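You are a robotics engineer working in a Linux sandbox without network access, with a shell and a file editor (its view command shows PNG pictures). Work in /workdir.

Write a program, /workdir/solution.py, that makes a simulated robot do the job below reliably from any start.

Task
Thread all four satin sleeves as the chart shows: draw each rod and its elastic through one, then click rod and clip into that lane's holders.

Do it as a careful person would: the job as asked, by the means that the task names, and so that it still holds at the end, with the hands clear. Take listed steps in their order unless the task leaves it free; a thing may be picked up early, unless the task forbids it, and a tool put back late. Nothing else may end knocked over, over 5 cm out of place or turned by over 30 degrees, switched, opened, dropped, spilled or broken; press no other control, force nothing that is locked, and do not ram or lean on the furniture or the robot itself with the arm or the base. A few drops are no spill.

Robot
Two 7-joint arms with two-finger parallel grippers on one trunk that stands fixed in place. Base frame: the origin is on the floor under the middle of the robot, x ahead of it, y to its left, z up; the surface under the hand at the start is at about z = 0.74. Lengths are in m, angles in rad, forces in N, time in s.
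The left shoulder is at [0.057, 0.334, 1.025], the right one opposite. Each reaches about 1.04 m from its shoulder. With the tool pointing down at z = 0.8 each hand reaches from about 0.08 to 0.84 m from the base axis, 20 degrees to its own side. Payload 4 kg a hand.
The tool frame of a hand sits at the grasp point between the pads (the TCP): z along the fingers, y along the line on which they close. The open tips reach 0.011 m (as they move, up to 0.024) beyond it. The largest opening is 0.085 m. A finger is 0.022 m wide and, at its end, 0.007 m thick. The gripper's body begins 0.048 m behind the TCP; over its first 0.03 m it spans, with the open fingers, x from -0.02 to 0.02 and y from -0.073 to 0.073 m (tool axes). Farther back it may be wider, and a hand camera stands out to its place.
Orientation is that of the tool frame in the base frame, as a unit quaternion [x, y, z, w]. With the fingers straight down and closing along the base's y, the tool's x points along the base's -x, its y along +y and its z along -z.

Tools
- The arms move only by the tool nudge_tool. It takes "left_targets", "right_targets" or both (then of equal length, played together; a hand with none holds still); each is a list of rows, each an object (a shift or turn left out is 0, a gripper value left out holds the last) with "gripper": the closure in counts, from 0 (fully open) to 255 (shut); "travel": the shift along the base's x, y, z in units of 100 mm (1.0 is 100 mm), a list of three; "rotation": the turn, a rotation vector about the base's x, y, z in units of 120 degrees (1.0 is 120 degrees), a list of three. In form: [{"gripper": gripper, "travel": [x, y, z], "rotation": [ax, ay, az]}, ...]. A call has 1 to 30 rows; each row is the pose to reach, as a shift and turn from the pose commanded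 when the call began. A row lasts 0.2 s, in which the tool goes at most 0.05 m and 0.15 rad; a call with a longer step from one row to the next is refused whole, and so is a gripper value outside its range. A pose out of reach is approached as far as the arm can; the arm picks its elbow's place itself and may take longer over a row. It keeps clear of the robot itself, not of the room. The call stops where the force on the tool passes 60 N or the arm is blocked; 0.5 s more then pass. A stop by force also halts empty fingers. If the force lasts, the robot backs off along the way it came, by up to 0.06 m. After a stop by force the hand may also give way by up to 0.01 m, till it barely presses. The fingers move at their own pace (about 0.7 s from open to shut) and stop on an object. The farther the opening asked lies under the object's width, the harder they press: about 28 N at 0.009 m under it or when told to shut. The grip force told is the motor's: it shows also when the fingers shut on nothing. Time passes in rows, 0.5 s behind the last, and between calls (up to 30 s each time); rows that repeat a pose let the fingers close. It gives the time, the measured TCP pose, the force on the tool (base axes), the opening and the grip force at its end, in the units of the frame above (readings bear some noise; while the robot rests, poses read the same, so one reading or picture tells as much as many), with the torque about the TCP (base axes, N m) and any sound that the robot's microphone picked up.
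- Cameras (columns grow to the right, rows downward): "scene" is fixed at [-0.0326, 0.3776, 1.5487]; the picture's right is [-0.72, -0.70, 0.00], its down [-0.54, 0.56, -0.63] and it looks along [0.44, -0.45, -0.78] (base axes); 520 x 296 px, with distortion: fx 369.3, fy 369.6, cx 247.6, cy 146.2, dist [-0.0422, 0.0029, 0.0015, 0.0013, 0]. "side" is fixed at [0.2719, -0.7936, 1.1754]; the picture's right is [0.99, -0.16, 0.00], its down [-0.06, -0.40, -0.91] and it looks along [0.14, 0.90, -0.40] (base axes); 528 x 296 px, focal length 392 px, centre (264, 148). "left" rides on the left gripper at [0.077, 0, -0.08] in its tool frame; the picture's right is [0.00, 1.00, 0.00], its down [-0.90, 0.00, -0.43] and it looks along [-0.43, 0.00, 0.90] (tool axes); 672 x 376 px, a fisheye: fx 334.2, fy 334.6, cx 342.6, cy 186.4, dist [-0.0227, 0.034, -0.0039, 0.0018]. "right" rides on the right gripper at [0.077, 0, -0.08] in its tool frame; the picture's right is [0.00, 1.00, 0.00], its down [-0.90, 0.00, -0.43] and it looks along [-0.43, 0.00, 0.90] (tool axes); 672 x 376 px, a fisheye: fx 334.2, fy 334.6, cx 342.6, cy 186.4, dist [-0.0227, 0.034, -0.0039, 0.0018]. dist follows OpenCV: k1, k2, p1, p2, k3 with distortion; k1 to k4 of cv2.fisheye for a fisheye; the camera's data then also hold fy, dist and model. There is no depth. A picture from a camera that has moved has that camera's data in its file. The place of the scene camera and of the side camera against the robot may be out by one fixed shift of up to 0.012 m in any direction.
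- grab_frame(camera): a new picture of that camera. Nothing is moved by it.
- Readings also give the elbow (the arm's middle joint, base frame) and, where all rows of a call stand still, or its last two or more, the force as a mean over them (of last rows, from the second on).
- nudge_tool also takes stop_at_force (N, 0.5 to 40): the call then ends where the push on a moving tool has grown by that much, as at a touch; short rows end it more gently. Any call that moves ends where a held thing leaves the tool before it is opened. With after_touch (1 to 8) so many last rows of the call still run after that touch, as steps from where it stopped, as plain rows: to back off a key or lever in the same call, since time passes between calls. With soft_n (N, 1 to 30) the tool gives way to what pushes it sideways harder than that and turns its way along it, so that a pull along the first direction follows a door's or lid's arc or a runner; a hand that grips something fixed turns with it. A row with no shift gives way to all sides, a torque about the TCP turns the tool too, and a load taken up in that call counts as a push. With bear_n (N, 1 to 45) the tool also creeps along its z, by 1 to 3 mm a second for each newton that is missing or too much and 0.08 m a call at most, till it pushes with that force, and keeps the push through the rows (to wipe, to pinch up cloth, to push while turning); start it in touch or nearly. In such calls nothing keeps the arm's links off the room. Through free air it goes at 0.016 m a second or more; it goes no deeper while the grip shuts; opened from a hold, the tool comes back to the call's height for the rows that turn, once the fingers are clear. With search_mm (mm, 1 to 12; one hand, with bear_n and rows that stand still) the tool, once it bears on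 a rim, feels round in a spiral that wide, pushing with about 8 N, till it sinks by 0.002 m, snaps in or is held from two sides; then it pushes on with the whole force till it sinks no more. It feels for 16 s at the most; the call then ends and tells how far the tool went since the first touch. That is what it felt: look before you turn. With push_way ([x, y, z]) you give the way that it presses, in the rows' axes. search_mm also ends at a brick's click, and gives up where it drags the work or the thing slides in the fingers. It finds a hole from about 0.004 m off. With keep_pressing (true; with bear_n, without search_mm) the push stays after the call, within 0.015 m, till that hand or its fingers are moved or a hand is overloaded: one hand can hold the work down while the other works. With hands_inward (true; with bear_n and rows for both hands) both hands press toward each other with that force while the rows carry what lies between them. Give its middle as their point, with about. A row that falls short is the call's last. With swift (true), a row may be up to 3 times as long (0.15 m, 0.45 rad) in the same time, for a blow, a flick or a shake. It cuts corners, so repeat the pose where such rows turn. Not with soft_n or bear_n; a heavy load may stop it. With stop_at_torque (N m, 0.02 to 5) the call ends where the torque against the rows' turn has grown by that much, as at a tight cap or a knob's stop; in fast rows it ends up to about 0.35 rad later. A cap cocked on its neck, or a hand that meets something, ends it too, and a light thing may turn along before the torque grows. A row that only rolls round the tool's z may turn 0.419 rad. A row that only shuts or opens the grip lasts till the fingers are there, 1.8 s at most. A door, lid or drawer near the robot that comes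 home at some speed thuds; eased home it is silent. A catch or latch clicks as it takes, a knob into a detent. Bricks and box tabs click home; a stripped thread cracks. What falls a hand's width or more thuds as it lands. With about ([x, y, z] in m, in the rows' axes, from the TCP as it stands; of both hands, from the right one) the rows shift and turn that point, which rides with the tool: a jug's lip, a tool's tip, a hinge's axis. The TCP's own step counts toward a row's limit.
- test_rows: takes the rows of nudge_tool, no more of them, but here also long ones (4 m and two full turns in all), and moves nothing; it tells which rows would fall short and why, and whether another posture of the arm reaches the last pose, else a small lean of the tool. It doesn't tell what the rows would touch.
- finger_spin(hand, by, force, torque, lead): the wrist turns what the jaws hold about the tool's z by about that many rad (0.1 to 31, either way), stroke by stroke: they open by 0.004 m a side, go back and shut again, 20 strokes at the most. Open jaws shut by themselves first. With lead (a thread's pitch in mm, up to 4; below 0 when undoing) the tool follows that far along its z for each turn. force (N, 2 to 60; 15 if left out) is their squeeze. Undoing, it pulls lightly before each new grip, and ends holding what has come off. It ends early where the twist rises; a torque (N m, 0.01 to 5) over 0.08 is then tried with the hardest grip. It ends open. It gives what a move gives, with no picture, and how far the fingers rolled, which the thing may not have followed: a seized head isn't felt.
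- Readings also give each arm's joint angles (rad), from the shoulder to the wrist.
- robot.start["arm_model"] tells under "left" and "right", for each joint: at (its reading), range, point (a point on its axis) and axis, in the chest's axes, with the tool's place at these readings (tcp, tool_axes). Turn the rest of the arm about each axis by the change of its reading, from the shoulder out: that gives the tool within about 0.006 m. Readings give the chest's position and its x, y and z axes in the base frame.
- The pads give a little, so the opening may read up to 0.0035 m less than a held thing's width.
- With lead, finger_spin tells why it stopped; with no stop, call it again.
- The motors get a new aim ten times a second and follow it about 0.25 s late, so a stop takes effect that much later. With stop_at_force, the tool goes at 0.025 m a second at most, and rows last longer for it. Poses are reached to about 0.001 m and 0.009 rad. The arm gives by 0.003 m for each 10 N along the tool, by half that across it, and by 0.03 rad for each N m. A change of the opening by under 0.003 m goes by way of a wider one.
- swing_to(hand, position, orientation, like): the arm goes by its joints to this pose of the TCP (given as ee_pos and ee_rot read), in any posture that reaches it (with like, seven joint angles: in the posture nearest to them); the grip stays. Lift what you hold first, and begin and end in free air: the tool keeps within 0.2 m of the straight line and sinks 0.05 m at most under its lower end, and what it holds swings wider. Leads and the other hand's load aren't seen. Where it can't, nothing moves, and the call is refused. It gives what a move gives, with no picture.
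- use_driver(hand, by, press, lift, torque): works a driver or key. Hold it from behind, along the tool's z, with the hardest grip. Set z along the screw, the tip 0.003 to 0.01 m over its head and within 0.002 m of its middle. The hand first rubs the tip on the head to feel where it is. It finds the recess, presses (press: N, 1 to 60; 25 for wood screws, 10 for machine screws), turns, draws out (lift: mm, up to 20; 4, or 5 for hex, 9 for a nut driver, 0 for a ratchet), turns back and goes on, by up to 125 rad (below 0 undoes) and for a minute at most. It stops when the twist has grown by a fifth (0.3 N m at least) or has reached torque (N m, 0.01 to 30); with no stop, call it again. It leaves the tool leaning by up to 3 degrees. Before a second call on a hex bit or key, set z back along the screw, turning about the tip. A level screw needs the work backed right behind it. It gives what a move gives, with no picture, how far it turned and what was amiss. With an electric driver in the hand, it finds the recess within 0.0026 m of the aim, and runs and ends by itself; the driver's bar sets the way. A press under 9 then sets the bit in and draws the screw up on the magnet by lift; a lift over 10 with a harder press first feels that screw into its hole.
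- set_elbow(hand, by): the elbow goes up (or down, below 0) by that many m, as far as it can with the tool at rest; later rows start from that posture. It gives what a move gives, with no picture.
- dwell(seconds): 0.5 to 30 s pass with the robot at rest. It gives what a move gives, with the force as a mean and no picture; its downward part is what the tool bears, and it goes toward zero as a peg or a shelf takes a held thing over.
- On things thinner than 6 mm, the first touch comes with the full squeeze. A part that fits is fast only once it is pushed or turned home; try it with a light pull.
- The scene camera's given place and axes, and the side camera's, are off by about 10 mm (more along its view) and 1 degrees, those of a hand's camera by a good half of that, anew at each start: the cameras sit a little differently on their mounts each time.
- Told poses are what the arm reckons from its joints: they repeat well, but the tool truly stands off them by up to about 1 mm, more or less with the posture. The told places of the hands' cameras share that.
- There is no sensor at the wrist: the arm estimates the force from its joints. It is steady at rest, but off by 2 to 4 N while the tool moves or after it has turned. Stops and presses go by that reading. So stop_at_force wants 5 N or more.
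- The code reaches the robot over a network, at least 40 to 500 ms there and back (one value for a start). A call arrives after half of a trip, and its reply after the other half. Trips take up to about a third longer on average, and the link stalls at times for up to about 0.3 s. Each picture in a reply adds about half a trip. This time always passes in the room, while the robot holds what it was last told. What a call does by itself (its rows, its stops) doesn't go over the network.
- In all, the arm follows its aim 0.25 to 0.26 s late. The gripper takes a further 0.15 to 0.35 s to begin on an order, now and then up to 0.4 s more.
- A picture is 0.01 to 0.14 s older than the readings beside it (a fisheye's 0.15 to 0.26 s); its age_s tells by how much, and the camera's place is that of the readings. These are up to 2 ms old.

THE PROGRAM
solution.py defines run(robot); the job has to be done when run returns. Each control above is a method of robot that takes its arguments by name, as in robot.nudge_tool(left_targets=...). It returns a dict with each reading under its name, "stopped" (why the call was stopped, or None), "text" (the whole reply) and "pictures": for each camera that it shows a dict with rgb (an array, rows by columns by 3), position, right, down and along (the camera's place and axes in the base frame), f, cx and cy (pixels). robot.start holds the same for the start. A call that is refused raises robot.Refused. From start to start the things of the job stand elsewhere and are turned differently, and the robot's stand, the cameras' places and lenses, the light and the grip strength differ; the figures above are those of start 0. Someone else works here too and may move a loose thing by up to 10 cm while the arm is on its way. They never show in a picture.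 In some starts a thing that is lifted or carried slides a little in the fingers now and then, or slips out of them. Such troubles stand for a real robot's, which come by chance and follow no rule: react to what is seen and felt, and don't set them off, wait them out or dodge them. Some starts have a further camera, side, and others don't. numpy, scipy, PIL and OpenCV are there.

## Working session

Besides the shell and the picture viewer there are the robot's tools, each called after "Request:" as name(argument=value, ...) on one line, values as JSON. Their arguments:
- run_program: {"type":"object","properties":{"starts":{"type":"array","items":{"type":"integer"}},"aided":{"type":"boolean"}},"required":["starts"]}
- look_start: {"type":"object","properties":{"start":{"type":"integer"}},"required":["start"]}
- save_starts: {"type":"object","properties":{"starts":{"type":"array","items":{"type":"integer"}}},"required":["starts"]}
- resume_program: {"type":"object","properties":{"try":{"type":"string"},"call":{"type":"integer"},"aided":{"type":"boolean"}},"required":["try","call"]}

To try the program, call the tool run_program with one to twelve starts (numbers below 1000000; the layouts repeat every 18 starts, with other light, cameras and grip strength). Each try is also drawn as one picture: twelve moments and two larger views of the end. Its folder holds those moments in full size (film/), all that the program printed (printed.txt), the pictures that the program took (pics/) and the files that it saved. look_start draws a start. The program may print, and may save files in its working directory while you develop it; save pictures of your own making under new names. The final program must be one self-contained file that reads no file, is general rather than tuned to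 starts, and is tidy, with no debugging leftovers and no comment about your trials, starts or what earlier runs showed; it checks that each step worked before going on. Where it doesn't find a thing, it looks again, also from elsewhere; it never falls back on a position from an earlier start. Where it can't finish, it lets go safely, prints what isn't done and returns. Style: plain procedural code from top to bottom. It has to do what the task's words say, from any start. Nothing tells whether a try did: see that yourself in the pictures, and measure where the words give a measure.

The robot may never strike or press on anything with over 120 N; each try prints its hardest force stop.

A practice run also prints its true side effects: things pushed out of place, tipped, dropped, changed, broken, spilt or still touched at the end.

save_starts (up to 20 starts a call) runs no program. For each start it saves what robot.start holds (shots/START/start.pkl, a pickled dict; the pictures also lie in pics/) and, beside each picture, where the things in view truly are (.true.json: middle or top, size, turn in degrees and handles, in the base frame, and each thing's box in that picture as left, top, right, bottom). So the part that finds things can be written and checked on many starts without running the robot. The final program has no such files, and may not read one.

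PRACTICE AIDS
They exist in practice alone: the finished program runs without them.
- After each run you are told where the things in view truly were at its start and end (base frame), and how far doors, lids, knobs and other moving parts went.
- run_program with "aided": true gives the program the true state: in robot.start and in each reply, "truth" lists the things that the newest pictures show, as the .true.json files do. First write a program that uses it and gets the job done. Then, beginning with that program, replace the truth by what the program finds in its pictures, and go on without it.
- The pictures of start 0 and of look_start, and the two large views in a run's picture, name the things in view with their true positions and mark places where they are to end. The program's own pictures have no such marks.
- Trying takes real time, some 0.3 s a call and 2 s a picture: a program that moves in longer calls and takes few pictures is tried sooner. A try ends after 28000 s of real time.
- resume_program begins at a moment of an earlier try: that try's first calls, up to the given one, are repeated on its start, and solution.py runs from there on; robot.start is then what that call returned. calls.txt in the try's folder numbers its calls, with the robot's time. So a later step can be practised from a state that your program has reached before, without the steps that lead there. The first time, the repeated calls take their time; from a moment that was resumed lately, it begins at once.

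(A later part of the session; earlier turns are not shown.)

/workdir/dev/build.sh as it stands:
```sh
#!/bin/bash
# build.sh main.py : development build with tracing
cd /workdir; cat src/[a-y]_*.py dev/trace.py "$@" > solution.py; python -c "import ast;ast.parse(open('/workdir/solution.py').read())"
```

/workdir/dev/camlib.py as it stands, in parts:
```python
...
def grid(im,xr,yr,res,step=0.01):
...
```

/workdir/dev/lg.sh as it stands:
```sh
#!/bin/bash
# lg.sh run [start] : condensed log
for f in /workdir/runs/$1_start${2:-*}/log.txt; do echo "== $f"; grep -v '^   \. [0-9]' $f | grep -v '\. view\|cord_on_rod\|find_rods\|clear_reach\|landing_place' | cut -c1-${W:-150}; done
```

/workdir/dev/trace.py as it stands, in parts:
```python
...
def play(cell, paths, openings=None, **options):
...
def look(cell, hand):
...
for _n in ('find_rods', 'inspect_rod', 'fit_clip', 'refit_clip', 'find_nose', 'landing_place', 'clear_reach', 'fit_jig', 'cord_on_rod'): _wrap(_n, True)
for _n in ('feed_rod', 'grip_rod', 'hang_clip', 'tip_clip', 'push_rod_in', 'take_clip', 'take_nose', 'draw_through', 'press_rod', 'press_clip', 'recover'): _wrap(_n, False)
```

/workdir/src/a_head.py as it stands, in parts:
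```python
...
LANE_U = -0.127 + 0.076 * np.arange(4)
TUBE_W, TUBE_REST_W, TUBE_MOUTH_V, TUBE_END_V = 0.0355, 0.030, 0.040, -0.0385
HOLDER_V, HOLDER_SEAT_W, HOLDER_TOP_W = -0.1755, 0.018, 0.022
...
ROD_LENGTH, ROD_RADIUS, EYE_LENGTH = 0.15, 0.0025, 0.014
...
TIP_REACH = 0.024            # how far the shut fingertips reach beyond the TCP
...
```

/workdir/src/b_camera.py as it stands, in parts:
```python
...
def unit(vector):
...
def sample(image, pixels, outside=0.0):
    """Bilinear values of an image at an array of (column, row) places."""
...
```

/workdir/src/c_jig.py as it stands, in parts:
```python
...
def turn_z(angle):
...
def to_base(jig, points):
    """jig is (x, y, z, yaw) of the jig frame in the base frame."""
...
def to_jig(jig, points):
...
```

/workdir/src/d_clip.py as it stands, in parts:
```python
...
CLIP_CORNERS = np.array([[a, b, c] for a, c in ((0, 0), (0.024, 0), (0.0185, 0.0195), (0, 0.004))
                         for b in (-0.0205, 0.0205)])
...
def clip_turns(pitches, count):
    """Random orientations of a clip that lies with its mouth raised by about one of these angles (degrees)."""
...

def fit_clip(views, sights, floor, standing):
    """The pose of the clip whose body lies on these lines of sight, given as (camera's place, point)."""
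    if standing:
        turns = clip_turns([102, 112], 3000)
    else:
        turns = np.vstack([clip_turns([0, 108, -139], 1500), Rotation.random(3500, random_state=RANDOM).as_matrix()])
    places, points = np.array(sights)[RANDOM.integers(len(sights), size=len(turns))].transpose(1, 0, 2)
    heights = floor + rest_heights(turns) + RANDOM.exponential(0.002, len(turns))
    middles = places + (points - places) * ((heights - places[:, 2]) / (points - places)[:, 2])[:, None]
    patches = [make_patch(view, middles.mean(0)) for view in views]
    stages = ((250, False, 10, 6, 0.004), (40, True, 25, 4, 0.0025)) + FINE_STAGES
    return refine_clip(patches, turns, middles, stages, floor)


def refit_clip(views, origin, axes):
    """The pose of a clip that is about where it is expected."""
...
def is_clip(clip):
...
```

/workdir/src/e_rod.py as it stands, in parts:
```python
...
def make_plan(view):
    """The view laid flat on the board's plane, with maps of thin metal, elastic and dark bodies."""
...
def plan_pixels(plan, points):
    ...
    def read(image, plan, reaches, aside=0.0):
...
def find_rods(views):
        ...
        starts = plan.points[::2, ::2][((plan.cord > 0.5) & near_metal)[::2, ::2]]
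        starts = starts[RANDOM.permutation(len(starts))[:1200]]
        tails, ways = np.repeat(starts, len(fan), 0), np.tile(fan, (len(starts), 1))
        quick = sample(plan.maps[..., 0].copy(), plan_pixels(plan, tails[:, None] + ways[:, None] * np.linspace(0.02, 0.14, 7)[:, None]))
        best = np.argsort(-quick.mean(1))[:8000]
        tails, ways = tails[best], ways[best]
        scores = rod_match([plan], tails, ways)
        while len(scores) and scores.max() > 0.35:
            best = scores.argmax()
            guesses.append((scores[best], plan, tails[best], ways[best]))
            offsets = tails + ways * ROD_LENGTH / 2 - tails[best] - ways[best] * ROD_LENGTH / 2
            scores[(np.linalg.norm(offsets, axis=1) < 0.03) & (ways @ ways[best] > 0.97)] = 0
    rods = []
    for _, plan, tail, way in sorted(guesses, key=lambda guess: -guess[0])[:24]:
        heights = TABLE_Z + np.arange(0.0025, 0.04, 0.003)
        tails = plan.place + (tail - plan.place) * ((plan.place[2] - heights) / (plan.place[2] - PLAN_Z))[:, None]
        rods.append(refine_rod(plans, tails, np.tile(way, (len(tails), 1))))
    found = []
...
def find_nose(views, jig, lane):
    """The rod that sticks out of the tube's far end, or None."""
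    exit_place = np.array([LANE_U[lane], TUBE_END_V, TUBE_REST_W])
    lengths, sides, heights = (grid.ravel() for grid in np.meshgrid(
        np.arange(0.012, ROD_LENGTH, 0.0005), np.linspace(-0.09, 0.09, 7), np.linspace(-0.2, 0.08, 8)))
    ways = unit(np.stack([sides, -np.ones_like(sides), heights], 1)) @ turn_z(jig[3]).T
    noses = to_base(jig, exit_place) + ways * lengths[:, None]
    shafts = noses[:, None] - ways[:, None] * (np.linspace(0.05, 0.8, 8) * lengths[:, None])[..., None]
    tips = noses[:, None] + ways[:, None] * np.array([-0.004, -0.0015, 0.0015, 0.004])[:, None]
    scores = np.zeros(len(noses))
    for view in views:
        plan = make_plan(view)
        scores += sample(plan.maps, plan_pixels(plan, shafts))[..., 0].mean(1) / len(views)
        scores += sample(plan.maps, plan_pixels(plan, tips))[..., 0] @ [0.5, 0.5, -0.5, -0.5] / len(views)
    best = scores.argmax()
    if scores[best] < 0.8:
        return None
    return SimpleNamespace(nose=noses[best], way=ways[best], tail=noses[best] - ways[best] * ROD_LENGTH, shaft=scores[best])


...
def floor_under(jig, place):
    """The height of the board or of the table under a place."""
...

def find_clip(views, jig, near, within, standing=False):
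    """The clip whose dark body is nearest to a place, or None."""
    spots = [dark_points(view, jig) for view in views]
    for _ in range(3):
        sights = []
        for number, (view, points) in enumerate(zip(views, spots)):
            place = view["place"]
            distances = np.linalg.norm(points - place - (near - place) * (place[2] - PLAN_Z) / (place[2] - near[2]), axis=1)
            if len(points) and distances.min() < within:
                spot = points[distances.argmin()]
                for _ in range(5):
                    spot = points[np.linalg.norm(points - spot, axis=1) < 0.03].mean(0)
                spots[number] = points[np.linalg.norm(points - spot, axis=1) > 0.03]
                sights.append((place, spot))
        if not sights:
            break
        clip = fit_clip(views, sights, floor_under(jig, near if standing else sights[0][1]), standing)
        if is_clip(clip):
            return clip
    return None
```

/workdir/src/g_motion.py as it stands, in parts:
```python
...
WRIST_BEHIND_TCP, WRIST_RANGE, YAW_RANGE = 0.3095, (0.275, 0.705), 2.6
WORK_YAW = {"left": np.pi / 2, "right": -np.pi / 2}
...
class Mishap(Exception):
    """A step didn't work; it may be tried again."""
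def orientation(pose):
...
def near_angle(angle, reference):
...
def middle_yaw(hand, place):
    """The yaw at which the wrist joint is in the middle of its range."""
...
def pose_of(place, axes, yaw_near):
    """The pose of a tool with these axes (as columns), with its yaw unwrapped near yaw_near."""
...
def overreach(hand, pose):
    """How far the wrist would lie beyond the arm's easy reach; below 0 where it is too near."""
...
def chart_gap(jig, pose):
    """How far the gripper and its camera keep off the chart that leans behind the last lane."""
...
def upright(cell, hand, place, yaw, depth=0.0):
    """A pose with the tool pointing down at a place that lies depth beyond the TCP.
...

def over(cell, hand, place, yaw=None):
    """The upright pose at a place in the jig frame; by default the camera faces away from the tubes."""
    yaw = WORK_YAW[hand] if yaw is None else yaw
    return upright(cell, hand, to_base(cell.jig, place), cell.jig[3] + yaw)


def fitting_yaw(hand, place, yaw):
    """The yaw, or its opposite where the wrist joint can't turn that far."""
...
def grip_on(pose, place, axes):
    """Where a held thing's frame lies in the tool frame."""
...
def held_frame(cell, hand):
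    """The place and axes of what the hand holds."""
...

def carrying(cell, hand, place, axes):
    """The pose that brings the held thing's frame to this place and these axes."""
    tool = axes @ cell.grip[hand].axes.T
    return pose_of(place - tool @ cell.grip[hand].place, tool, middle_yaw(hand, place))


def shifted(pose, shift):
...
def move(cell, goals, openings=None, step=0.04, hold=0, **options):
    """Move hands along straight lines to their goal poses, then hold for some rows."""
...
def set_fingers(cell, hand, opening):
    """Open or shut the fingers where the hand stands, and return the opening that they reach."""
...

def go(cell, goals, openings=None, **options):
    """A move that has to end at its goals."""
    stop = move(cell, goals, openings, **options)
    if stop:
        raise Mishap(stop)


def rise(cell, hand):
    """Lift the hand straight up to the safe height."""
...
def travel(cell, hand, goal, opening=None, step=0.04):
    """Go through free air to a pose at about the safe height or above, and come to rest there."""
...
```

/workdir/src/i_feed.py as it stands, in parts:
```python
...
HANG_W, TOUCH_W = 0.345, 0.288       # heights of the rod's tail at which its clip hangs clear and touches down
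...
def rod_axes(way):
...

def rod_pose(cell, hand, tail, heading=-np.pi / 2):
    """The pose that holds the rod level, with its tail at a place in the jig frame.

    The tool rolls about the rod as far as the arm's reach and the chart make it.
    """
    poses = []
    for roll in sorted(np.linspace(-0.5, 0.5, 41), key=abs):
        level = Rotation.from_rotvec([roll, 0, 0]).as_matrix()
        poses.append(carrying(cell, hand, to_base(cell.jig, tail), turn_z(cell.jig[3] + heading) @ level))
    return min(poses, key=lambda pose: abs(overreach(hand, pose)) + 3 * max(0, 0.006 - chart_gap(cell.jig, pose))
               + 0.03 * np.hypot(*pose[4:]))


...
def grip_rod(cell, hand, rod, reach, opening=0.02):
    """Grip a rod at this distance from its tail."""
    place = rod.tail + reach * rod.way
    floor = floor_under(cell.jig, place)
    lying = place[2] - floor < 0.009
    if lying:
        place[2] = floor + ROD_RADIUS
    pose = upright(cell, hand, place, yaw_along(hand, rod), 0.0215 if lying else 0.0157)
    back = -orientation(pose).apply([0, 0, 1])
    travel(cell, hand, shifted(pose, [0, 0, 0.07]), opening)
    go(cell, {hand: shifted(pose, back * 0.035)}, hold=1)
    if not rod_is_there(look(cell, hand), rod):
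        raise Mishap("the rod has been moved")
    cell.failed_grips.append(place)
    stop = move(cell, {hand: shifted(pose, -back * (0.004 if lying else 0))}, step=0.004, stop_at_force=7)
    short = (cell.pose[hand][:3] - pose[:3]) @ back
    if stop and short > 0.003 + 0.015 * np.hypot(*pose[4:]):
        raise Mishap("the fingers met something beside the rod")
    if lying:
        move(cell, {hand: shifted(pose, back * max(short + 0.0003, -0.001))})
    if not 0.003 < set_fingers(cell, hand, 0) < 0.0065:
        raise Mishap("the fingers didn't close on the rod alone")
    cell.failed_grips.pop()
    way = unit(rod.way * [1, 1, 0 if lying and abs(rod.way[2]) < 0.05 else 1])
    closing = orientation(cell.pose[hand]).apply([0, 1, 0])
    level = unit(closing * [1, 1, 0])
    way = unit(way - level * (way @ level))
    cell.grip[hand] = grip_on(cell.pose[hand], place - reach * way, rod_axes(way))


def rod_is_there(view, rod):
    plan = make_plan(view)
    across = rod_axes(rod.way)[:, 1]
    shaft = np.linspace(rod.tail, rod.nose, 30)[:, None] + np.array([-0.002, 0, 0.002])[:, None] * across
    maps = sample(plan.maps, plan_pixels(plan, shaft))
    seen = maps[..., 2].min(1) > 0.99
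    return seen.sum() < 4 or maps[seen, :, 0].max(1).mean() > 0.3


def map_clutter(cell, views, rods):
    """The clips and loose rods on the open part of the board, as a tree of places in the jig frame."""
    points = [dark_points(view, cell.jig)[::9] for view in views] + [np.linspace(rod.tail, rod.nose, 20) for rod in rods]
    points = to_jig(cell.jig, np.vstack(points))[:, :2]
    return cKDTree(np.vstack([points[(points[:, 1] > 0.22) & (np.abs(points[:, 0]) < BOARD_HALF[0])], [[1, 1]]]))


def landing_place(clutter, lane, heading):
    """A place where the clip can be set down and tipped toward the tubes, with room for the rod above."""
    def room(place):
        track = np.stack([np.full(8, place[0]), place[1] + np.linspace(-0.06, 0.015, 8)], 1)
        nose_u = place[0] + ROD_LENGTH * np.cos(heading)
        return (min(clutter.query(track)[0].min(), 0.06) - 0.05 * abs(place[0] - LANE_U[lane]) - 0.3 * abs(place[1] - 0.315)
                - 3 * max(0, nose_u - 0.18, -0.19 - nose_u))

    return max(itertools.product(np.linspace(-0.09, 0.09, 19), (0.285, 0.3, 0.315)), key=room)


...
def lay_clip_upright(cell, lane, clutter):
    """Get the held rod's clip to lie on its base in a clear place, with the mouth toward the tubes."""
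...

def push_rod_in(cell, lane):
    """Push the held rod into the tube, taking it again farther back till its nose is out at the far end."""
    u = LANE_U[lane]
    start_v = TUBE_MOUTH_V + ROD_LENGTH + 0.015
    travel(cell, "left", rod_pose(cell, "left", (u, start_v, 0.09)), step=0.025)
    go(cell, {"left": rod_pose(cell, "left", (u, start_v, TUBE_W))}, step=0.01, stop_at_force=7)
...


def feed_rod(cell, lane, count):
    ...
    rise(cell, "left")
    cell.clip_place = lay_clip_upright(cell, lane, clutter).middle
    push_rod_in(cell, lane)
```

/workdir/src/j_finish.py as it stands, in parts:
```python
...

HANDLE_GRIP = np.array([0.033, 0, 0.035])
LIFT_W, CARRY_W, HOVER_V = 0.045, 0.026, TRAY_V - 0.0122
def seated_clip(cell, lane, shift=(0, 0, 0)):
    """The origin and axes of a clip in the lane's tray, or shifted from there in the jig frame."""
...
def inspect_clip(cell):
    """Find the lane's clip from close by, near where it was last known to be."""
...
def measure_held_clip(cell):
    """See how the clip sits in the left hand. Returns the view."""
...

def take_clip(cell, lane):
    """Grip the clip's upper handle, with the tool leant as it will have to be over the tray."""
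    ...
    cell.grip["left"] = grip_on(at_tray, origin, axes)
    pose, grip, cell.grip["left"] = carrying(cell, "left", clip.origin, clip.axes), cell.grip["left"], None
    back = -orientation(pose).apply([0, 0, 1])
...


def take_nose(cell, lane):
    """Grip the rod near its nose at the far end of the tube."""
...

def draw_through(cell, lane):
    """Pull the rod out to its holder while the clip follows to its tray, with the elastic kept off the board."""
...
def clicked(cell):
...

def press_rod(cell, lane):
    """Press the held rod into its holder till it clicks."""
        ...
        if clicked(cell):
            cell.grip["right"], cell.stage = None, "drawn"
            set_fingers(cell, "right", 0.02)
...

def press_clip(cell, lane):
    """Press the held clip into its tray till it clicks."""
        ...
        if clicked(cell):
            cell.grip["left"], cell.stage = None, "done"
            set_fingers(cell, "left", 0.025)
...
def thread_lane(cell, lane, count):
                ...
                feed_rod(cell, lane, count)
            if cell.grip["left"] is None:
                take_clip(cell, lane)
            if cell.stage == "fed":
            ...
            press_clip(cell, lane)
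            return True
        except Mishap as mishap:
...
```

View /workdir/v/m.png

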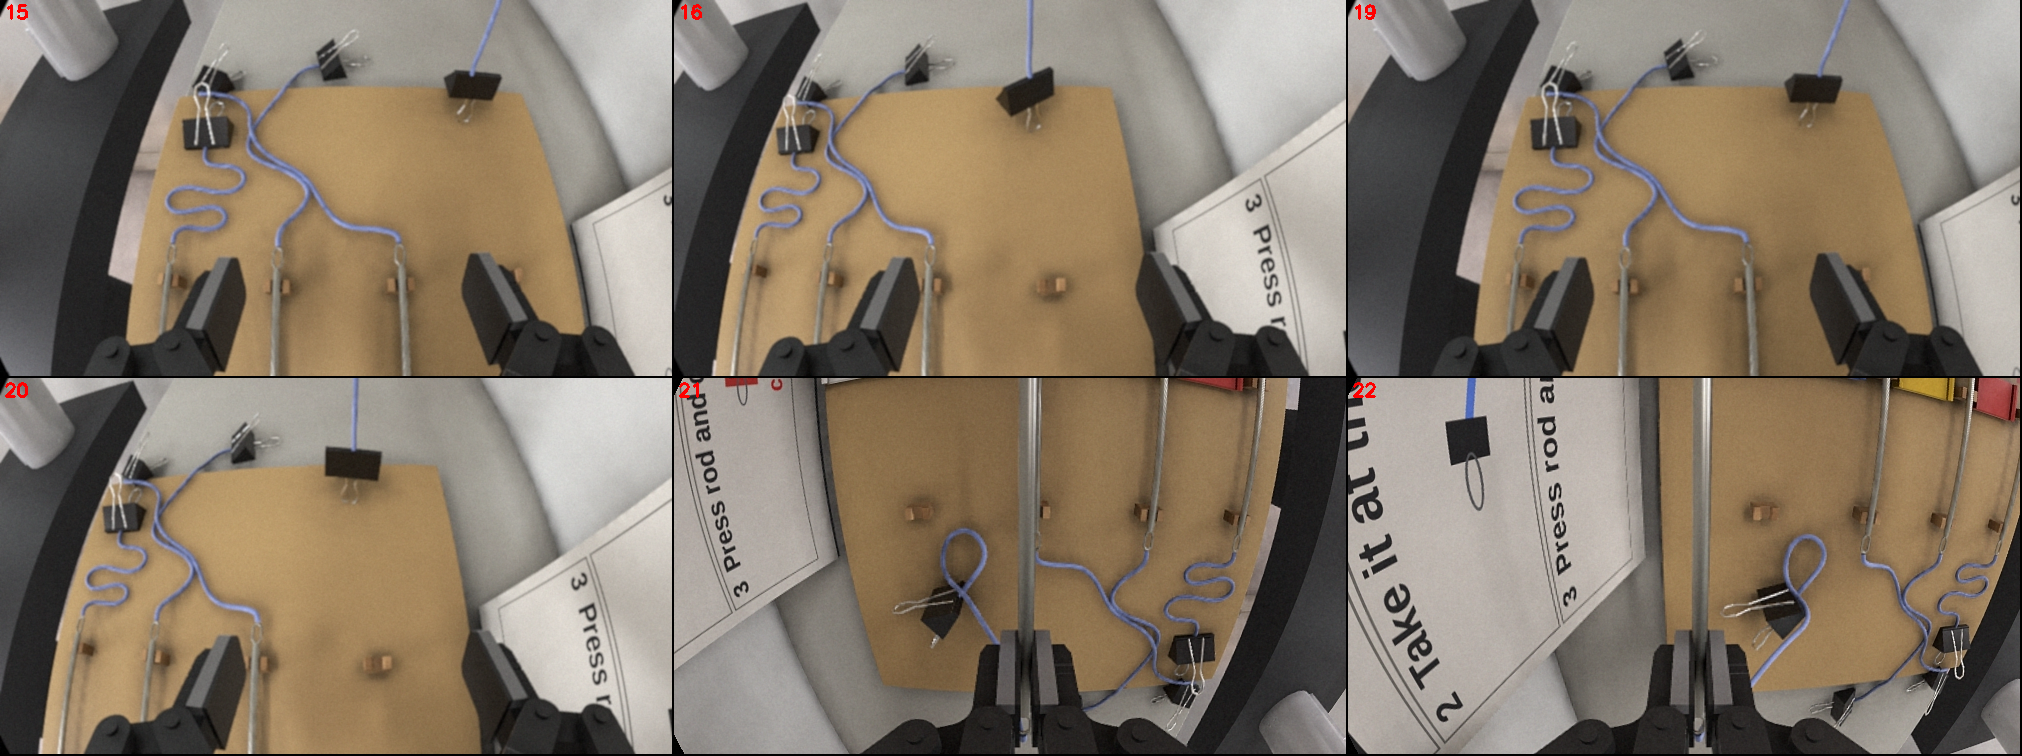

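```bash
cd /workdir; mkdir -p dev/old; cp -r src dev/old/src_018; python - <<'E'
s=open('src/i_feed.py').read()
# rod_pose without heading
s=s.replace('def rod_pose(cell, hand, tail, heading=-np.pi / 2):','def rod_pose(cell, hand, tail):').replace('turn_z(cell.jig[3] + heading) @ level','turn_z(cell.jig[3] - np.pi / 2) @ level')
s=s.replace('"""The pose that holds the rod level, with its tail at a place in the jig frame.','"""The pose that holds the rod level along the lanes, with its tail at a place in the jig frame.')
a=s.index('def landing_place'); b=s.index('def push_rod_in')
s=s[:a]+'''def landing_place(clutter, lane):
    """A place where the clip can be set down and tipped toward the tubes."""
    def room(place):
        track = np.stack([np.full(8, place[0]), place[1] + np.linspace(-0.06, 0.015, 8)], 1)
        return min(clutter.query(track)[0].min(), 0.07) - 0.05 * abs(place[0] - LANE_U[lane]) - 0.3 * abs(place[1] - 0.32)

    return max(itertools.product(np.linspace(-0.09, 0.09, 19), (0.29, 0.305, 0.32)), key=room)


def glide(cell, hand, goal, seconds):
    """Move for a whole number of seconds, which is the period of the hanging clip's swing."""
    start = cell.pose[hand]
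    seconds = max(seconds, int(np.ceil(np.linalg.norm((goal - start)[3:]) / 0.6)), int(np.ceil(np.linalg.norm((goal - start)[:3]) / 0.15)))
    follow(cell, {hand: list(np.linspace(start, goal, 5 * seconds + 1)[1:])})


def land_clip(cell, u, v):
    """Hang the clip from the held rod, free of the others, and lay it down with its elastic toward the tubes."""
    glide(cell, "left", rod_pose(cell, "left", (u, v, 0.17)), 2)
    glide(cell, "left", rod_pose(cell, "left", (u, v, HANG_W)), 4)
    cell.reading = cell.robot.dwell(seconds=2)
    glide(cell, "left", rod_pose(cell, "left", (u, v, TOUCH_W)), 2)
    arc = [(0.237 * np.sin(angle), TOUCH_W - 0.239 + 0.237 * np.cos(angle)) for angle in np.radians(np.linspace(5, 45, 8))]
    steps = arc + list(np.linspace(arc[-1], (0.24, 0.13), 5)[1:])
    follow(cell, {"left": [rod_pose(cell, "left", (u, v - back, w)) for back, w in steps]})
    cell.clip_place = to_base(cell.jig, (u, v - 0.04, 0.01))


'''+s[b:]
s=s.replace('''    cell.clip_place = lay_clip_upright(cell, lane, clutter).middle
''','''    land_clip(cell, *landing_place(clutter, lane))
''')
s=s.replace('rod_is_there(look(cell, hand), rod)','rod_is_there(look(cell, hand), cell.jig, rod, place)')
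a=s.index('def rod_is_there'); b=s.index('def map_clutter')
s=s[:a]+'''def rod_is_there(view, jig, rod, place):
    """Whether the view shows the rod's shaft, on that side of the tubes where the place is."""
    plan = make_plan(view)
    shaft = np.linspace(rod.tail, rod.nose, 50)
    v = to_jig(jig, shaft)[:, 1]
    shaft = shaft[v > TUBE_MOUTH_V + 0.005 if to_jig(jig, place)[1] > 0 else v < TUBE_END_V - 0.003]
    shaft = shaft[:, None] + np.array([-0.002, 0, 0.002])[:, None] * rod_axes(rod.way)[:, 1]
    maps = sample(plan.maps, plan_pixels(plan, shaft))
    seen = maps[..., 2].min(1) > 0.99
    return seen.sum() < 4 or maps[seen, :, 0].max(1).mean() > 0.3


'''+s[b:]
open('src/i_feed.py','w').write(s)

s=open('src/g_motion.py').read()
s=s.replace('''def go(cell, goals''','''def follow(cell, paths):
    """Play paths that have to be gone to their end."""
    stop = play(cell, paths)
    if stop:
        raise Mishap(stop)


def go(cell, goals''')
s=s.replace('''def over(cell''','''def slanting(hand, place, heading, pitch, camera_ahead, depth):
    """A pose whose fingers slant by pitch toward a heading, at a place that lies depth beyond the TCP."""
    yaw = near_angle(heading + np.pi * camera_ahead, middle_yaw(hand, place))
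    pose = np.array([*place, yaw, pitch * np.sin(heading), -pitch * np.cos(heading)])
    return shifted(pose, -orientation(pose).apply([0, 0, depth]))


def is_easy(cell, hand, pose):
    """Whether the arm reaches the pose and keeps off the chart."""
    return (abs(overreach(hand, pose)) < 0.005 and chart_gap(cell.jig, pose) > 0.004
            and abs(pose[3] - middle_yaw(hand, pose)) < YAW_RANGE)


def over(cell''')
open('src/g_motion.py','w').write(s)

s=open('src/e_rod.py').read()
s=s.replace(', within, standing=False):',', within):').replace("floor_under(jig, near if standing else sights[0][1]), standing)","floor_under(jig, sights[0][1]))")
open('src/e_rod.py','w').write(s)
s=open('src/d_clip.py').read()
s=s.replace('floor, standing):','floor):').replace('''    if standing:
        turns = clip_turns([102, 112], 3000)
    else:
        turns = np.vstack''','''    turns = np.vstack''')
open('src/d_clip.py','w').write(s)

s=open('src/j_finish.py').read()
a=s.index('def take_clip'); b=s.index('def take_nose')
s=s[:a]+'''def grip_handle(cell, clip, pose):
    """Come along the fingers to this pose, and grip the clip's handle there."""
    back = -orientation(pose).apply([0, 0, 1])
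    travel(cell, "left", shifted(pose, back * 0.04 + [0, 0, 0.03]), 0.03)
    go(cell, {"left": shifted(pose, back * 0.04)}, hold=1)
    check = refit_clip([look(cell, "left")], clip.origin, clip.axes)
    if not is_clip(check) or np.linalg.norm((check.middle - clip.middle)[:2]) > 0.006:
        raise Mishap("the clip has been moved")
    go(cell, {"left": pose}, step=0.005, stop_at_force=7)
    if not 0.009 < set_fingers(cell, "left", 0) < 0.016:
        raise Mishap("the fingers didn't close on the clip's handle")
    cell.grip["left"] = grip_on(cell.pose["left"], clip.origin, clip.axes)


def push_clip_over(cell, clip):
    """Tip a clip that stands on its side or on its handles over onto its base."""
    way = -unit(clip.axes[:, 2] * [1, 1, 0])
    corners = clip.origin + CLIP_CORNERS @ clip.axes.T
    top = corners[corners[:, 2] > corners[:, 2].max() - 0.012]
    touch = np.array([*clip.middle[:2], top[:, 2].max() - 0.008]) + way * ((top - clip.middle) @ way).min()
    yaw = fitting_yaw("left", touch, np.arctan2(way[1], way[0]) + np.pi)
    start, end = (upright(cell, "left", touch + way * (reach - 0.011), yaw, TIP_REACH)
                  for reach in (-0.014, 0.034 if clip.axes[2, 0] < -0.7 else 0.024))
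    travel(cell, "left", shifted(start, [0, 0, 0.05]), 0)
    go(cell, {"left": start}, step=0.01, stop_at_force=7)
    go(cell, {"left": end}, step=0.005, stop_at_force=7)
    cell.clip_place = clip.middle + way * 0.025


def turn_clip_over(cell, clip):
    """Take an overturned clip by its raised handle, turn it past its mouth and let it sink onto its base.

    Where the hand has no room to slant, the clip is only set straight, for the next attempt.
    """
    handle = clip.origin + clip.axes @ LOWER_GRIP
    heading = np.arctan2(-clip.axes[1, 0], -clip.axes[0, 0])
    choices = ((True, 1.0, False, 0.62), (False, 0.5, True, 1.12), (True, 0, True, 0), (False, 0, False, 0))
    for camera_ahead, pitch, then_ahead, then_pitch in choices:
        pose = slanting("left", handle, heading, pitch, camera_ahead, 0.014)
        if is_easy(cell, "left", pose):
            break
    grip_handle(cell, clip, pose)
    u, v, _ = to_jig(cell.jig, handle)
    place = to_base(cell.jig, (np.clip(u, 0.36 - cell.jig[0], 0.1), np.clip(v, 0.15, 0.32), 0.09))
    above = slanting("left", place, cell.jig[3] - np.pi / 2, then_pitch, then_ahead, 0.014)
    go(cell, {"left": shifted(pose, [0, 0, place[2] - handle[2]])}, step=0.015)
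    go(cell, {"left": above}, step=0.015, hold=1)
    origin, axes = held_frame(cell, "left")
    drop = (origin + CLIP_CORNERS @ axes.T)[:, 2].min() - cell.jig[2] - 0.001
    move(cell, {"left": shifted(above, [0, 0, -drop])}, step=0.006, stop_at_force=6)
    cell.clip_place, cell.grip["left"] = held_frame(cell, "left")[0], None
    set_fingers(cell, "left", 0.035)
    go(cell, {"left": shifted(cell.pose["left"], -orientation(above).apply([0, 0, 0.04]))}, step=0.015)


def take_clip(cell, lane):
    """Bring the clip onto its base and grip its upper handle, with the tool leant as it has to be over the tray."""
    for _ in range(6):
        clip = inspect_clip(cell)
        if clip.axes[2, 2] > 0.8:
            break
        if clip.axes[2, 2] < -0.55:
            turn_clip_over(cell, clip)
        else:
            push_clip_over(cell, clip)
    else:
        raise Mishap("the clip won't lie on its base")
    origin, axes = seated_clip(cell, lane)
    at_tray = upright(cell, "left", origin + axes @ UPPER_GRIP, cell.jig[3] + WORK_YAW["left"], 0.014)
    pose = carrying(grip_on(at_tray, origin, axes), "left", clip.origin, clip.axes)
    grip_handle(cell, clip, pose)
    go(cell, {"left": shifted(pose, [0, 0, cell.jig[2] + LIFT_W - clip.origin[2]])}, step=0.01, hold=1)
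    measure_held_clip(cell)


'''+s[b:]
s=s.replace('HANDLE_GRIP = np.array([0.033, 0, 0.035])','UPPER_GRIP, LOWER_GRIP = np.array([0.033, 0, 0.035]), np.array([0.044, 0, 0.001])')
s=s.replace('carrying(cell, "left",','carrying(cell.grip["left"], "left",')
# clip first, then rod
s=s.replace('cell.grip["right"], cell.stage = None, "drawn"','cell.grip["right"], cell.stage = None, "done"').replace('cell.grip["left"], cell.stage = None, "done"','cell.grip["left"], cell.stage = None, "clipped"')
a=s.index('            if cell.grip["left"] is None:\n                take_clip'); b=s.index('            return True')
s=s[:a]+'''            if cell.stage == "fed" and cell.grip["left"] is None:
                take_clip(cell, lane)
            if cell.grip["right"] is None:
                take_nose(cell, lane)
            if cell.stage == "fed":
                draw_through(cell, lane)
                press_clip(cell, lane)
            press_rod(cell, lane)
'''+s[b:]
open('src/j_finish.py','w').write(s)
s=open('src/i_feed.py').read()
s=s.replace('carrying(cell, hand,','carrying(cell.grip[hand], hand,')
open('src/i_feed.py','w').write(s)
s=open('src/g_motion.py').read()
s=s.replace('''def carrying(cell, hand, place, axes):
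    """The pose that brings the held thing's frame to this place and these axes."""
    tool = axes @ cell.grip[hand].axes.T
    return pose_of(place - tool @ cell.grip[hand].place, tool, middle_yaw(hand, place))''','''def carrying(grip, hand, place, axes):
    """The pose that brings the frame of a thing, held with this grip, to this place and these axes."""
    tool = axes @ grip.axes.T
    return pose_of(place - tool @ grip.place, tool, middle_yaw(hand, place))''')
open('src/g_motion.py','w').write(s)
s=open('dev/trace.py').read()
s=s.replace("'hang_clip', 'tip_clip',","'land_clip', 'push_clip_over', 'turn_clip_over',")
open('dev/trace.py','w').write(s)
E
dev/build.sh
```

```text
(no output)
```

Request:
run_program(starts=[0], aided=true)

```text
start 0: the program ran to its end; ended at 314 s after 183 calls; force stops 0; side effects: none; picture: runs/019_start0/film.png
truly, at the start (base frame, m): elastic cord middle [0.305, 0.106, 0.755]; stop clip middle [0.298, 0.175, 0.771], turned -90.0 degrees; jig rod middle [0.292, -0.011, 0.766], turned -90.0 degrees; elastic cord middle [0.361, 0.16, 0.753]; stop clip middle [0.412, 0.257, 0.759], turned -169.0 degrees; jig rod middle [0.368, -0.011, 0.766], turned -90.0 degrees; elastic cord middle [0.361, 0.141, 0.757]; stop clip middle [0.295, 0.238, 0.765], turned -129.0 degrees; jig rod middle [0.444, -0.009, 0.767], turned -90.0 degrees; elastic cord middle [0.581, 0.102, 0.754]; stop clip middle [0.605, 0.121, 0.766], turned -1.0 degrees; jig rod middle [0.52, -0.011, 0.766], turned -90.0 degrees; threading jig middle [0.419, -0.146, 0.773], turned -90.0 degrees; threading chart middle [0.647, -0.13, 0.886], turned -90.0 degrees
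truly, at the end (base frame, m): elastic cord middle [0.305, 0.106, 0.755]; stop clip middle [0.298, 0.175, 0.771], turned -90.0 degrees; jig rod middle [0.292, -0.011, 0.766], turned -90.0 degrees; elastic cord middle [0.361, 0.161, 0.753]; stop clip middle [0.412, 0.257, 0.759], turned -169.0 degrees; jig rod middle [0.368, -0.011, 0.766], turned -90.0 degrees; elastic cord middle [0.36, 0.142, 0.757]; stop clip middle [0.295, 0.239, 0.765], turned -131.0 degrees; jig rod middle [0.444, -0.009, 0.766], turned -90.0 degrees; elastic cord middle [0.522, -0.152, 0.773]; stop clip middle [0.558, -0.055, 0.778], turned -90.0 degrees; jig rod middle [0.52, -0.329, 0.77], turned -89.0 degrees; threading jig middle [0.419, -0.146, 0.773], turned -90.0 degrees; threading chart middle [0.647, -0.13, 0.886], turned -90.0 degrees
white lane: the rod doesn't click into its holder
white lane: the rod doesn't click into its holder
white lane: the rod doesn't click into its holder
white lane: the rod doesn't click into its holder
white lane: the rod doesn't click into its holder
white lane: the rod doesn't click into its holder
white lane: the rod doesn't click into its holder
white lane: the rod doesn't click into its holder
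not done: white lane
```

```bash
cd /workdir; dev/lg.sh 019 | head -36; sed -n '/draw_through/,/recover/p' runs/019_start0/log.txt | head -40 | cut -c1-200
```

```text
== /workdir/runs/019_start0/log.txt
  = fit_jig [[423.2, -141.5, 752.0, 6.8], 0.9319]
  = fit_jig [[418.9, -145.0, 752.1, 0.3], 0.9316]
> feed_rod 3 4
  = fit_jig [[418.9, -144.9, 752.1, 0.2], 0.8967]
  = inspect_rod [rod [100.2, 211.7, 13.6]>[99.5, 61.7, 14.6] 0.67 0.74 err [-1.3, 2.9, 0.2] yaw -0.3, []]
> grip_rod 0.045
> land_clip 0.09 0.32
> push_rod_in 3
> take_clip 3
  = fit_clip clip [96.0, 238.7, 30.8] yaw -101 tilt 99 sc 0.71 0.46 err [-0.0, 0.6, 1.3] true -100.0 98
> push_clip_over
  = fit_clip clip [129.8, 235.0, 0.3] yaw -68 tilt 1 sc 0.78 0.95 err [-1.0, 1.4, 1.2] true -68.0 0
  = refit_clip clip [130.2, 234.9, 0.7] yaw -67 tilt 1 sc 0.77 0.92 err [-0.7, 1.1, 1.8] true -68.0 0
  = refit_clip clip [129.4, 235.0, 44.5] yaw -66 tilt 2 sc 0.83 0.65 err [-1.2, 2.1, 0.4] true -67.0 0
> take_nose 3
  = fit_jig [[418.9, -145.5, 752.1, 0.3], 0.9066]
  = find_nose rod [101.0, 81.6, 20.4]>[101.0, -67.9, 32.4] 1.57 0.00 err [-0.2, 1.4, -3.6] yaw 0.0
> grip_rod 0.1361
> draw_through 3
> press_clip 3
  = refit_clip clip [138.3, 65.7, 16.5] yaw -90 tilt 1 sc 0.57 0.71 err [-0.4, 2.7, -1.8] true -90.0 1
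  = fit_jig [[418.1, -145.0, 752.1, 0.6], 0.6489]
> press_rod 3
PRINT white lane: the rod doesn't click into its holder
> recover
> press_rod 3
PRINT white lane: the rod doesn't click into its holder
> recover
> press_rod 3
PRINT white lane: the rod doesn't click into its holder
> recover
> press_rod 3
PRINT white lane: the rod doesn't click into its holder
> recover
> press_rod 3
> draw_through 3
   . 136.7 r [100.5, -55.4, 50.3] [-90.0, 5.0, 0.0] F [-0.5, -0.3, 0.5] w 0.0048  
   . 138.9 l [128.9, 268.5, 93.6] [89.0, -0.0, -8.0] F [0.2, 0.4, -0.5] w 0.0124  
   . 138.9 r [100.4, -127.9, 49.8] [-90.0, 5.0, 0.0] F [-1.2, -0.2, -0.1] w 0.0048  
   . 141.4 l [138.6, 178.3, 86.0] [89.0, -0.0, -8.0] F [-0.1, -0.9, -0.2] w 0.0124  
   . 141.4 r [101.0, -213.5, 50.3] [-90.0, 5.0, 0.0] F [-0.1, 0.3, -0.1] w 0.0048  
   . 143.8 l [138.3, 98.2, 75.3] [89.0, -0.0, -8.0] F [0.0, 1.4, 0.0] w 0.0124  
   . 143.8 r [100.4, -237.7, 50.6] [-90.0, 5.0, 0.0] F [-0.9, -0.3, 0.5] w 0.0048  
> press_clip 3
   . 144.9 l [138.3, 98.3, 67.3] [89.0, -0.0, -8.0] F [-0.7, -0.1, 0.9] w 0.0124  
   . view 24 left
  = refit_clip clip [138.3, 65.7, 16.5] yaw -90 tilt 1 sc 0.57 0.71 err [-0.4, 2.7, -1.8] true -90.0 1
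  = fit_jig [[418.1, -145.0, 752.1, 0.6], 0.6489]
   . 146.7 l [138.4, 98.2, 64.7] [89.0, -1.0, -9.0] F [-0.2, 0.6, -1.1] w 0.0124  
   . 149.0 l [138.4, 98.9, 55.5] [89.0, -1.0, -9.0] F [-2.0, 1.8, 4.0] w 0.0124  ['heard: snap']
   . 151.2 l [138.4, 98.9, 55.4] [89.0, -1.0, -9.0] F [-0.6, -1.0, 0.9] w 0.0248  
   . 152.6 l [138.0, 98.0, 110.2] [89.0, -1.0, -9.0] F [-1.2, -0.8, 1.2] w 0.0248  
> press_rod 3
   . 153.6 r [101.1, -237.5, 42.9] [-90.0, 5.0, 0.0] F [-1.2, -0.8, 0.1] w 0.0048  
   . 155.9 r [101.1, -238.0, 32.1] [-90.0, 5.0, 0.0] F [1.4, -0.4, 0.0] w 0.0048  
   . 157.1 r [100.5, -234.3, 42.9] [-90.0, 5.0, 0.0] F [0.2, 0.4, -0.8] w 0.0048  
   . 159.5 r [101.1, -234.5, 32.1] [-90.0, 5.0, 0.0] F [2.0, -2.5, 1.1] w 0.0048  
   . 160.7 r [100.4, -240.1, 43.1] [-90.0, 5.0, 0.0] F [0.3, -1.3, -0.4] w 0.0048  
   . 163.0 r [101.0, -240.6, 31.9] [-90.0, 5.0, 0.0] F [1.5, -0.3, -0.1] w 0.0048  
   . 164.2 r [100.3, -231.7, 42.4] [-90.0, 5.0, 0.0] F [0.1, 1.4, -0.4] w 0.0048  
   . 166.6 r [101.3, -231.6, 32.4] [-90.0, 5.0, 0.0] F [0.4, -2.0, 2.6] w 0.0048  
   . 167.7 r [100.3, -244.0, 43.2] [-90.0, 5.0, 0.0] F [0.1, -1.2, 0.4] w 0.0048  
   . 170.1 r [101.4, -243.7, 31.5] [-90.0, 5.0, 0.0] F [-0.3, 0.2, -0.5] w 0.0048  
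PRINT white lane: the rod doesn't click into its holder
> recover
```

```bash
cd /workdir; ls dev; grep -l "snap" runs/00*/log.txt runs/00*/printed.txt 2>/dev/null; grep -h -B6 -A1 "snap" runs/00*/log.txt runs/00*/printed.txt 2>/dev/null | cut -c1-220 | head -70; ls runs/019_start0/film
```

```text
base0.py
base1.py
build.sh
cal0.pk
camlib.py
common.py
drag.py
fitlib.py
hang.py
lg.sh
lib.py
measure_jig.py
mont.py
old
show.py
survey.py
t_clip.py
t_rod.py
t_stand.py
t_tmp.py
trace.py
x_land.py
x_twist.py
runs/007_start0/printed.txt
runs/008_start0/printed.txt
    g5 [('clip', [0.329, -0.056, 0.798], -89.0, 0), (' rod', [0.292, -0.311, 0.77], -89.0, 0), ('clip', [0.412, 0.257, 0.759], -169.0, 0), (' rod', [0.368, -0.011, 0.766], -90.0, 0), ('clip', [0.295, 0.238, 0.765], -130.
 79.5 [0.3296, -0.0463, 0.8122] F [1.8, 1.2, 1.3] w 0.0124 28.1 elb [0.2771, 0.1669, 1.3461] q7 0.274 []
    g6 [('clip', [0.329, -0.056, 0.783], -89.0, 0), (' rod', [0.292, -0.311, 0.77], -89.0, 0), ('clip', [0.412, 0.257, 0.759], -169.0, 0), (' rod', [0.368, -0.011, 0.766], -90.0, 0), ('clip', [0.295, 0.238, 0.765], -130.
press 81.2 [0.3297, -0.0466, 0.811] F [2.2, 0.5, -0.3] w 0.0124 28.7 elb [0.2779, 0.167, 1.346] q7 0.272 []
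press 82.6 [0.3299, -0.0464, 0.8086] F [1.6, 0.9, -0.3] w 0.0124 27.5 elb [0.278, 0.1651, 1.344] q7 0.271 []
press 84.0 [0.33, -0.0463, 0.8081] F [-0.4, 0.9, -0.6] w 0.0124 28.1 elb [0.2791, 0.1651, 1.3441] q7 0.271 []
press 85.4 [0.33, -0.0454, 0.8071] F [-1.3, 2.3, 3.0] w 0.0124 27.6 elb [0.2791, 0.1651, 1.3441] q7 0.269 ['heard: snap']
    g7 [('clip', [0.33, -0.055, 0.778], -89.0, 0), (' rod', [0.292, -0.311, 0.77], -89.0, 0), ('clip', [0.412, 0.257, 0.759], -169.0, 0), (' rod', [0.368, -0.011, 0.766], -90.0, 0), ('clip', [0.295, 0.238, 0.765], -130.0
--
pull 51.5 [0.2923, -0.3947, 0.8041] F [-1.0, 4.0, 2.5] w 0.0048 25.0 []
down 53.4 [0.2921, -0.3946, 0.7913] F [-0.3, 3.0, 2.8] w 0.0048 25.2 []
    e7 [('clip', [0.311, -0.024, 0.823], -89.0, 0), (' rod', [0.292, -0.32, 0.773], -90.0, 2)]
press 55.1 [0.2919, -0.3944, 0.7902] F [-0.5, 3.0, 2.8] w 0.0048 25.4 []
press 56.5 [0.2919, -0.3945, 0.7893] F [0.5, 2.4, 2.4] w 0.0048 24.5 []
press 57.8 [0.2922, -0.3943, 0.7887] F [0.0, 1.8, 3.3] w 0.0048 24.8 []
press 59.2 [0.2918, -0.3943, 0.7879] F [0.5, 1.3, 4.7] w 0.0048 24.5 ['heard: snap']
    e8 [('clip', [0.311, -0.024, 0.823], -89.0, 0), (' rod', [0.292, -0.321, 0.771], -90.0, 0)]
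00_0s.png
01_20s.png
02_47s.png
03_66s.png
04_84s.png
05_106s.png
06_134s.png
07_157s.png
08_186s.png
09_220s.png
10_274s.png
11_314s.png
```

View /workdir/runs/019_start0/film.png

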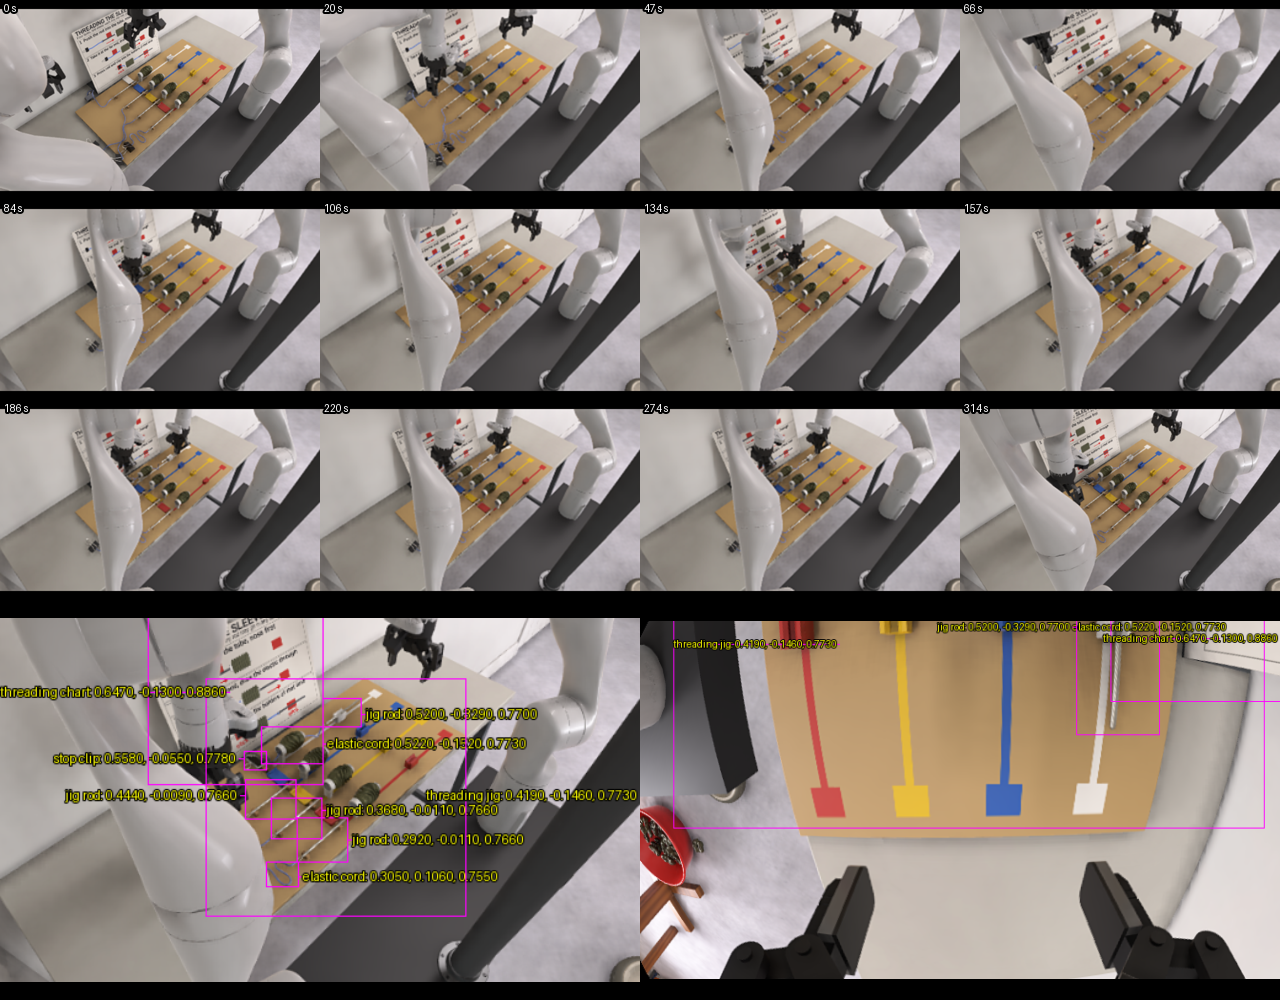

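```bash
cd /workdir; grep -n "heard" runs/019_start0/log.txt | cut -c1-170; tail -8 runs/019_start0/log.txt | cut -c1-150; python - <<'E'
s=open('src/e_rod.py').read()
s=s.replace('''    lengths, sides, heights = (grid.ravel() for grid in np.meshgrid(
        np.arange(0.012, ROD_LENGTH, 0.0005), np.linspace(-0.09, 0.09, 7), np.linspace(-0.2, 0.08, 8)))
    ways = unit(np.stack([sides, -np.ones_like(sides), heights], 1)) @ turn_z(jig[3]).T
''','''    lengths, sides = (grid.ravel() for grid in np.meshgrid(np.arange(0.012, ROD_LENGTH, 0.0005), np.linspace(-0.06, 0.06, 7)))
    droops = np.where(lengths > ROD_LENGTH / 2, -0.15, 0)
    ways = unit(np.stack([sides, -np.ones_like(sides), droops], 1)) @ turn_z(jig[3]).T
''')
s=s.replace("    best = scores.argmax()\n    if scores[best] < 0.8:","    best = (scores - np.abs(sides)).argmax()\n    if scores[best] < 0.8:")
open('src/e_rod.py','w').write(s)
s=open('src/j_finish.py').read()
a=s.index('def press_rod'); b=s.index('def press_clip')
s=s[:a]+'''def press_home(cell, hand, poses):
    """Go down through the poses till something clicks, and tell whether it did."""
    for pose in poses:
        stop = move(cell, {hand: pose}, step=0.002, hold=1, stop_at_force=10)
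        if clicked(cell) or stop:
            break
    return clicked(cell)


def press_rod(cell, lane):
    """Press the held rod into its holder till it clicks."""
    u, tail_v = LANE_U[lane], HOLDER_V + ROD_LENGTH / 2
    for along in (0, 0.003, -0.003):
        go(cell, {"right": rod_pose(cell, "right", (u, tail_v + along, HOLDER_TOP_W + 0.007))}, step=0.01)
        poses = [rod_pose(cell, "right", (u, tail_v + along, HOLDER_SEAT_W - depth)) for depth in (0.001, 0.0035, 0.006, 0.008)]
        if press_home(cell, "right", poses):
            cell.grip["right"], cell.stage = None, "done"
            set_fingers(cell, "right", 0.02)
            return rise(cell, "right")
    raise Mishap("the rod doesn't click into its holder")


'''+s[b:]
s=s.replace('''        move(cell, {"left": carrying(cell.grip["left"], "left", *seated_clip(cell, lane, (aside, along, -0.003)))}, step=0.002, hold=2, stop_at_force=10)
        if clicked(cell):''','''        poses = [carrying(cell.grip["left"], "left", *seated_clip(cell, lane, (aside, along, -depth))) for depth in (0.001, 0.003, 0.005)]
        if press_home(cell, "left", poses):''')
open('src/j_finish.py','w').write(s)
E
dev/build.sh
```

```text
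121:   . 149.0 l [138.4, 98.9, 55.5] [89.0, -1.0, -9.0] F [-2.0, 1.8, 4.0] w 0.0124  ['heard: snap']
> recover
   . 305.2 l [138.2, 98.1, 110.0] [89.0, -1.0, -9.0] F [-1.0, -0.4, -0.8] w 0.0328  
PRINT not done: white lane
   . 307.4 l [-0.6, 280.1, 180.0] [90.0, 0.0, 0.0] F [-0.8, -1.3, 0.6] w 0.0853  
   . 309.0 r [101.1, -243.3, 25.2] [-90.0, 5.0, -0.0] F [-0.2, -0.5, 1.1] w 0.0048 stopped in row 3 (right hand): the force on the tool changed by as 
   . 310.8 r [100.4, -243.8, 25.0] [-90.0, 5.0, -0.0] F [-0.3, -1.8, 0.9] w 0.0248  
   . 312.4 r [100.9, -244.0, 110.6] [-90.0, 5.0, -0.0] F [0.4, -0.8, 1.0] w 0.0248  
   . 313.9 r [-0.5, -290.4, 150.3] [-90.0, 0.0, 0.0] F [-0.9, -0.4, -0.3] w 0.0853  
```

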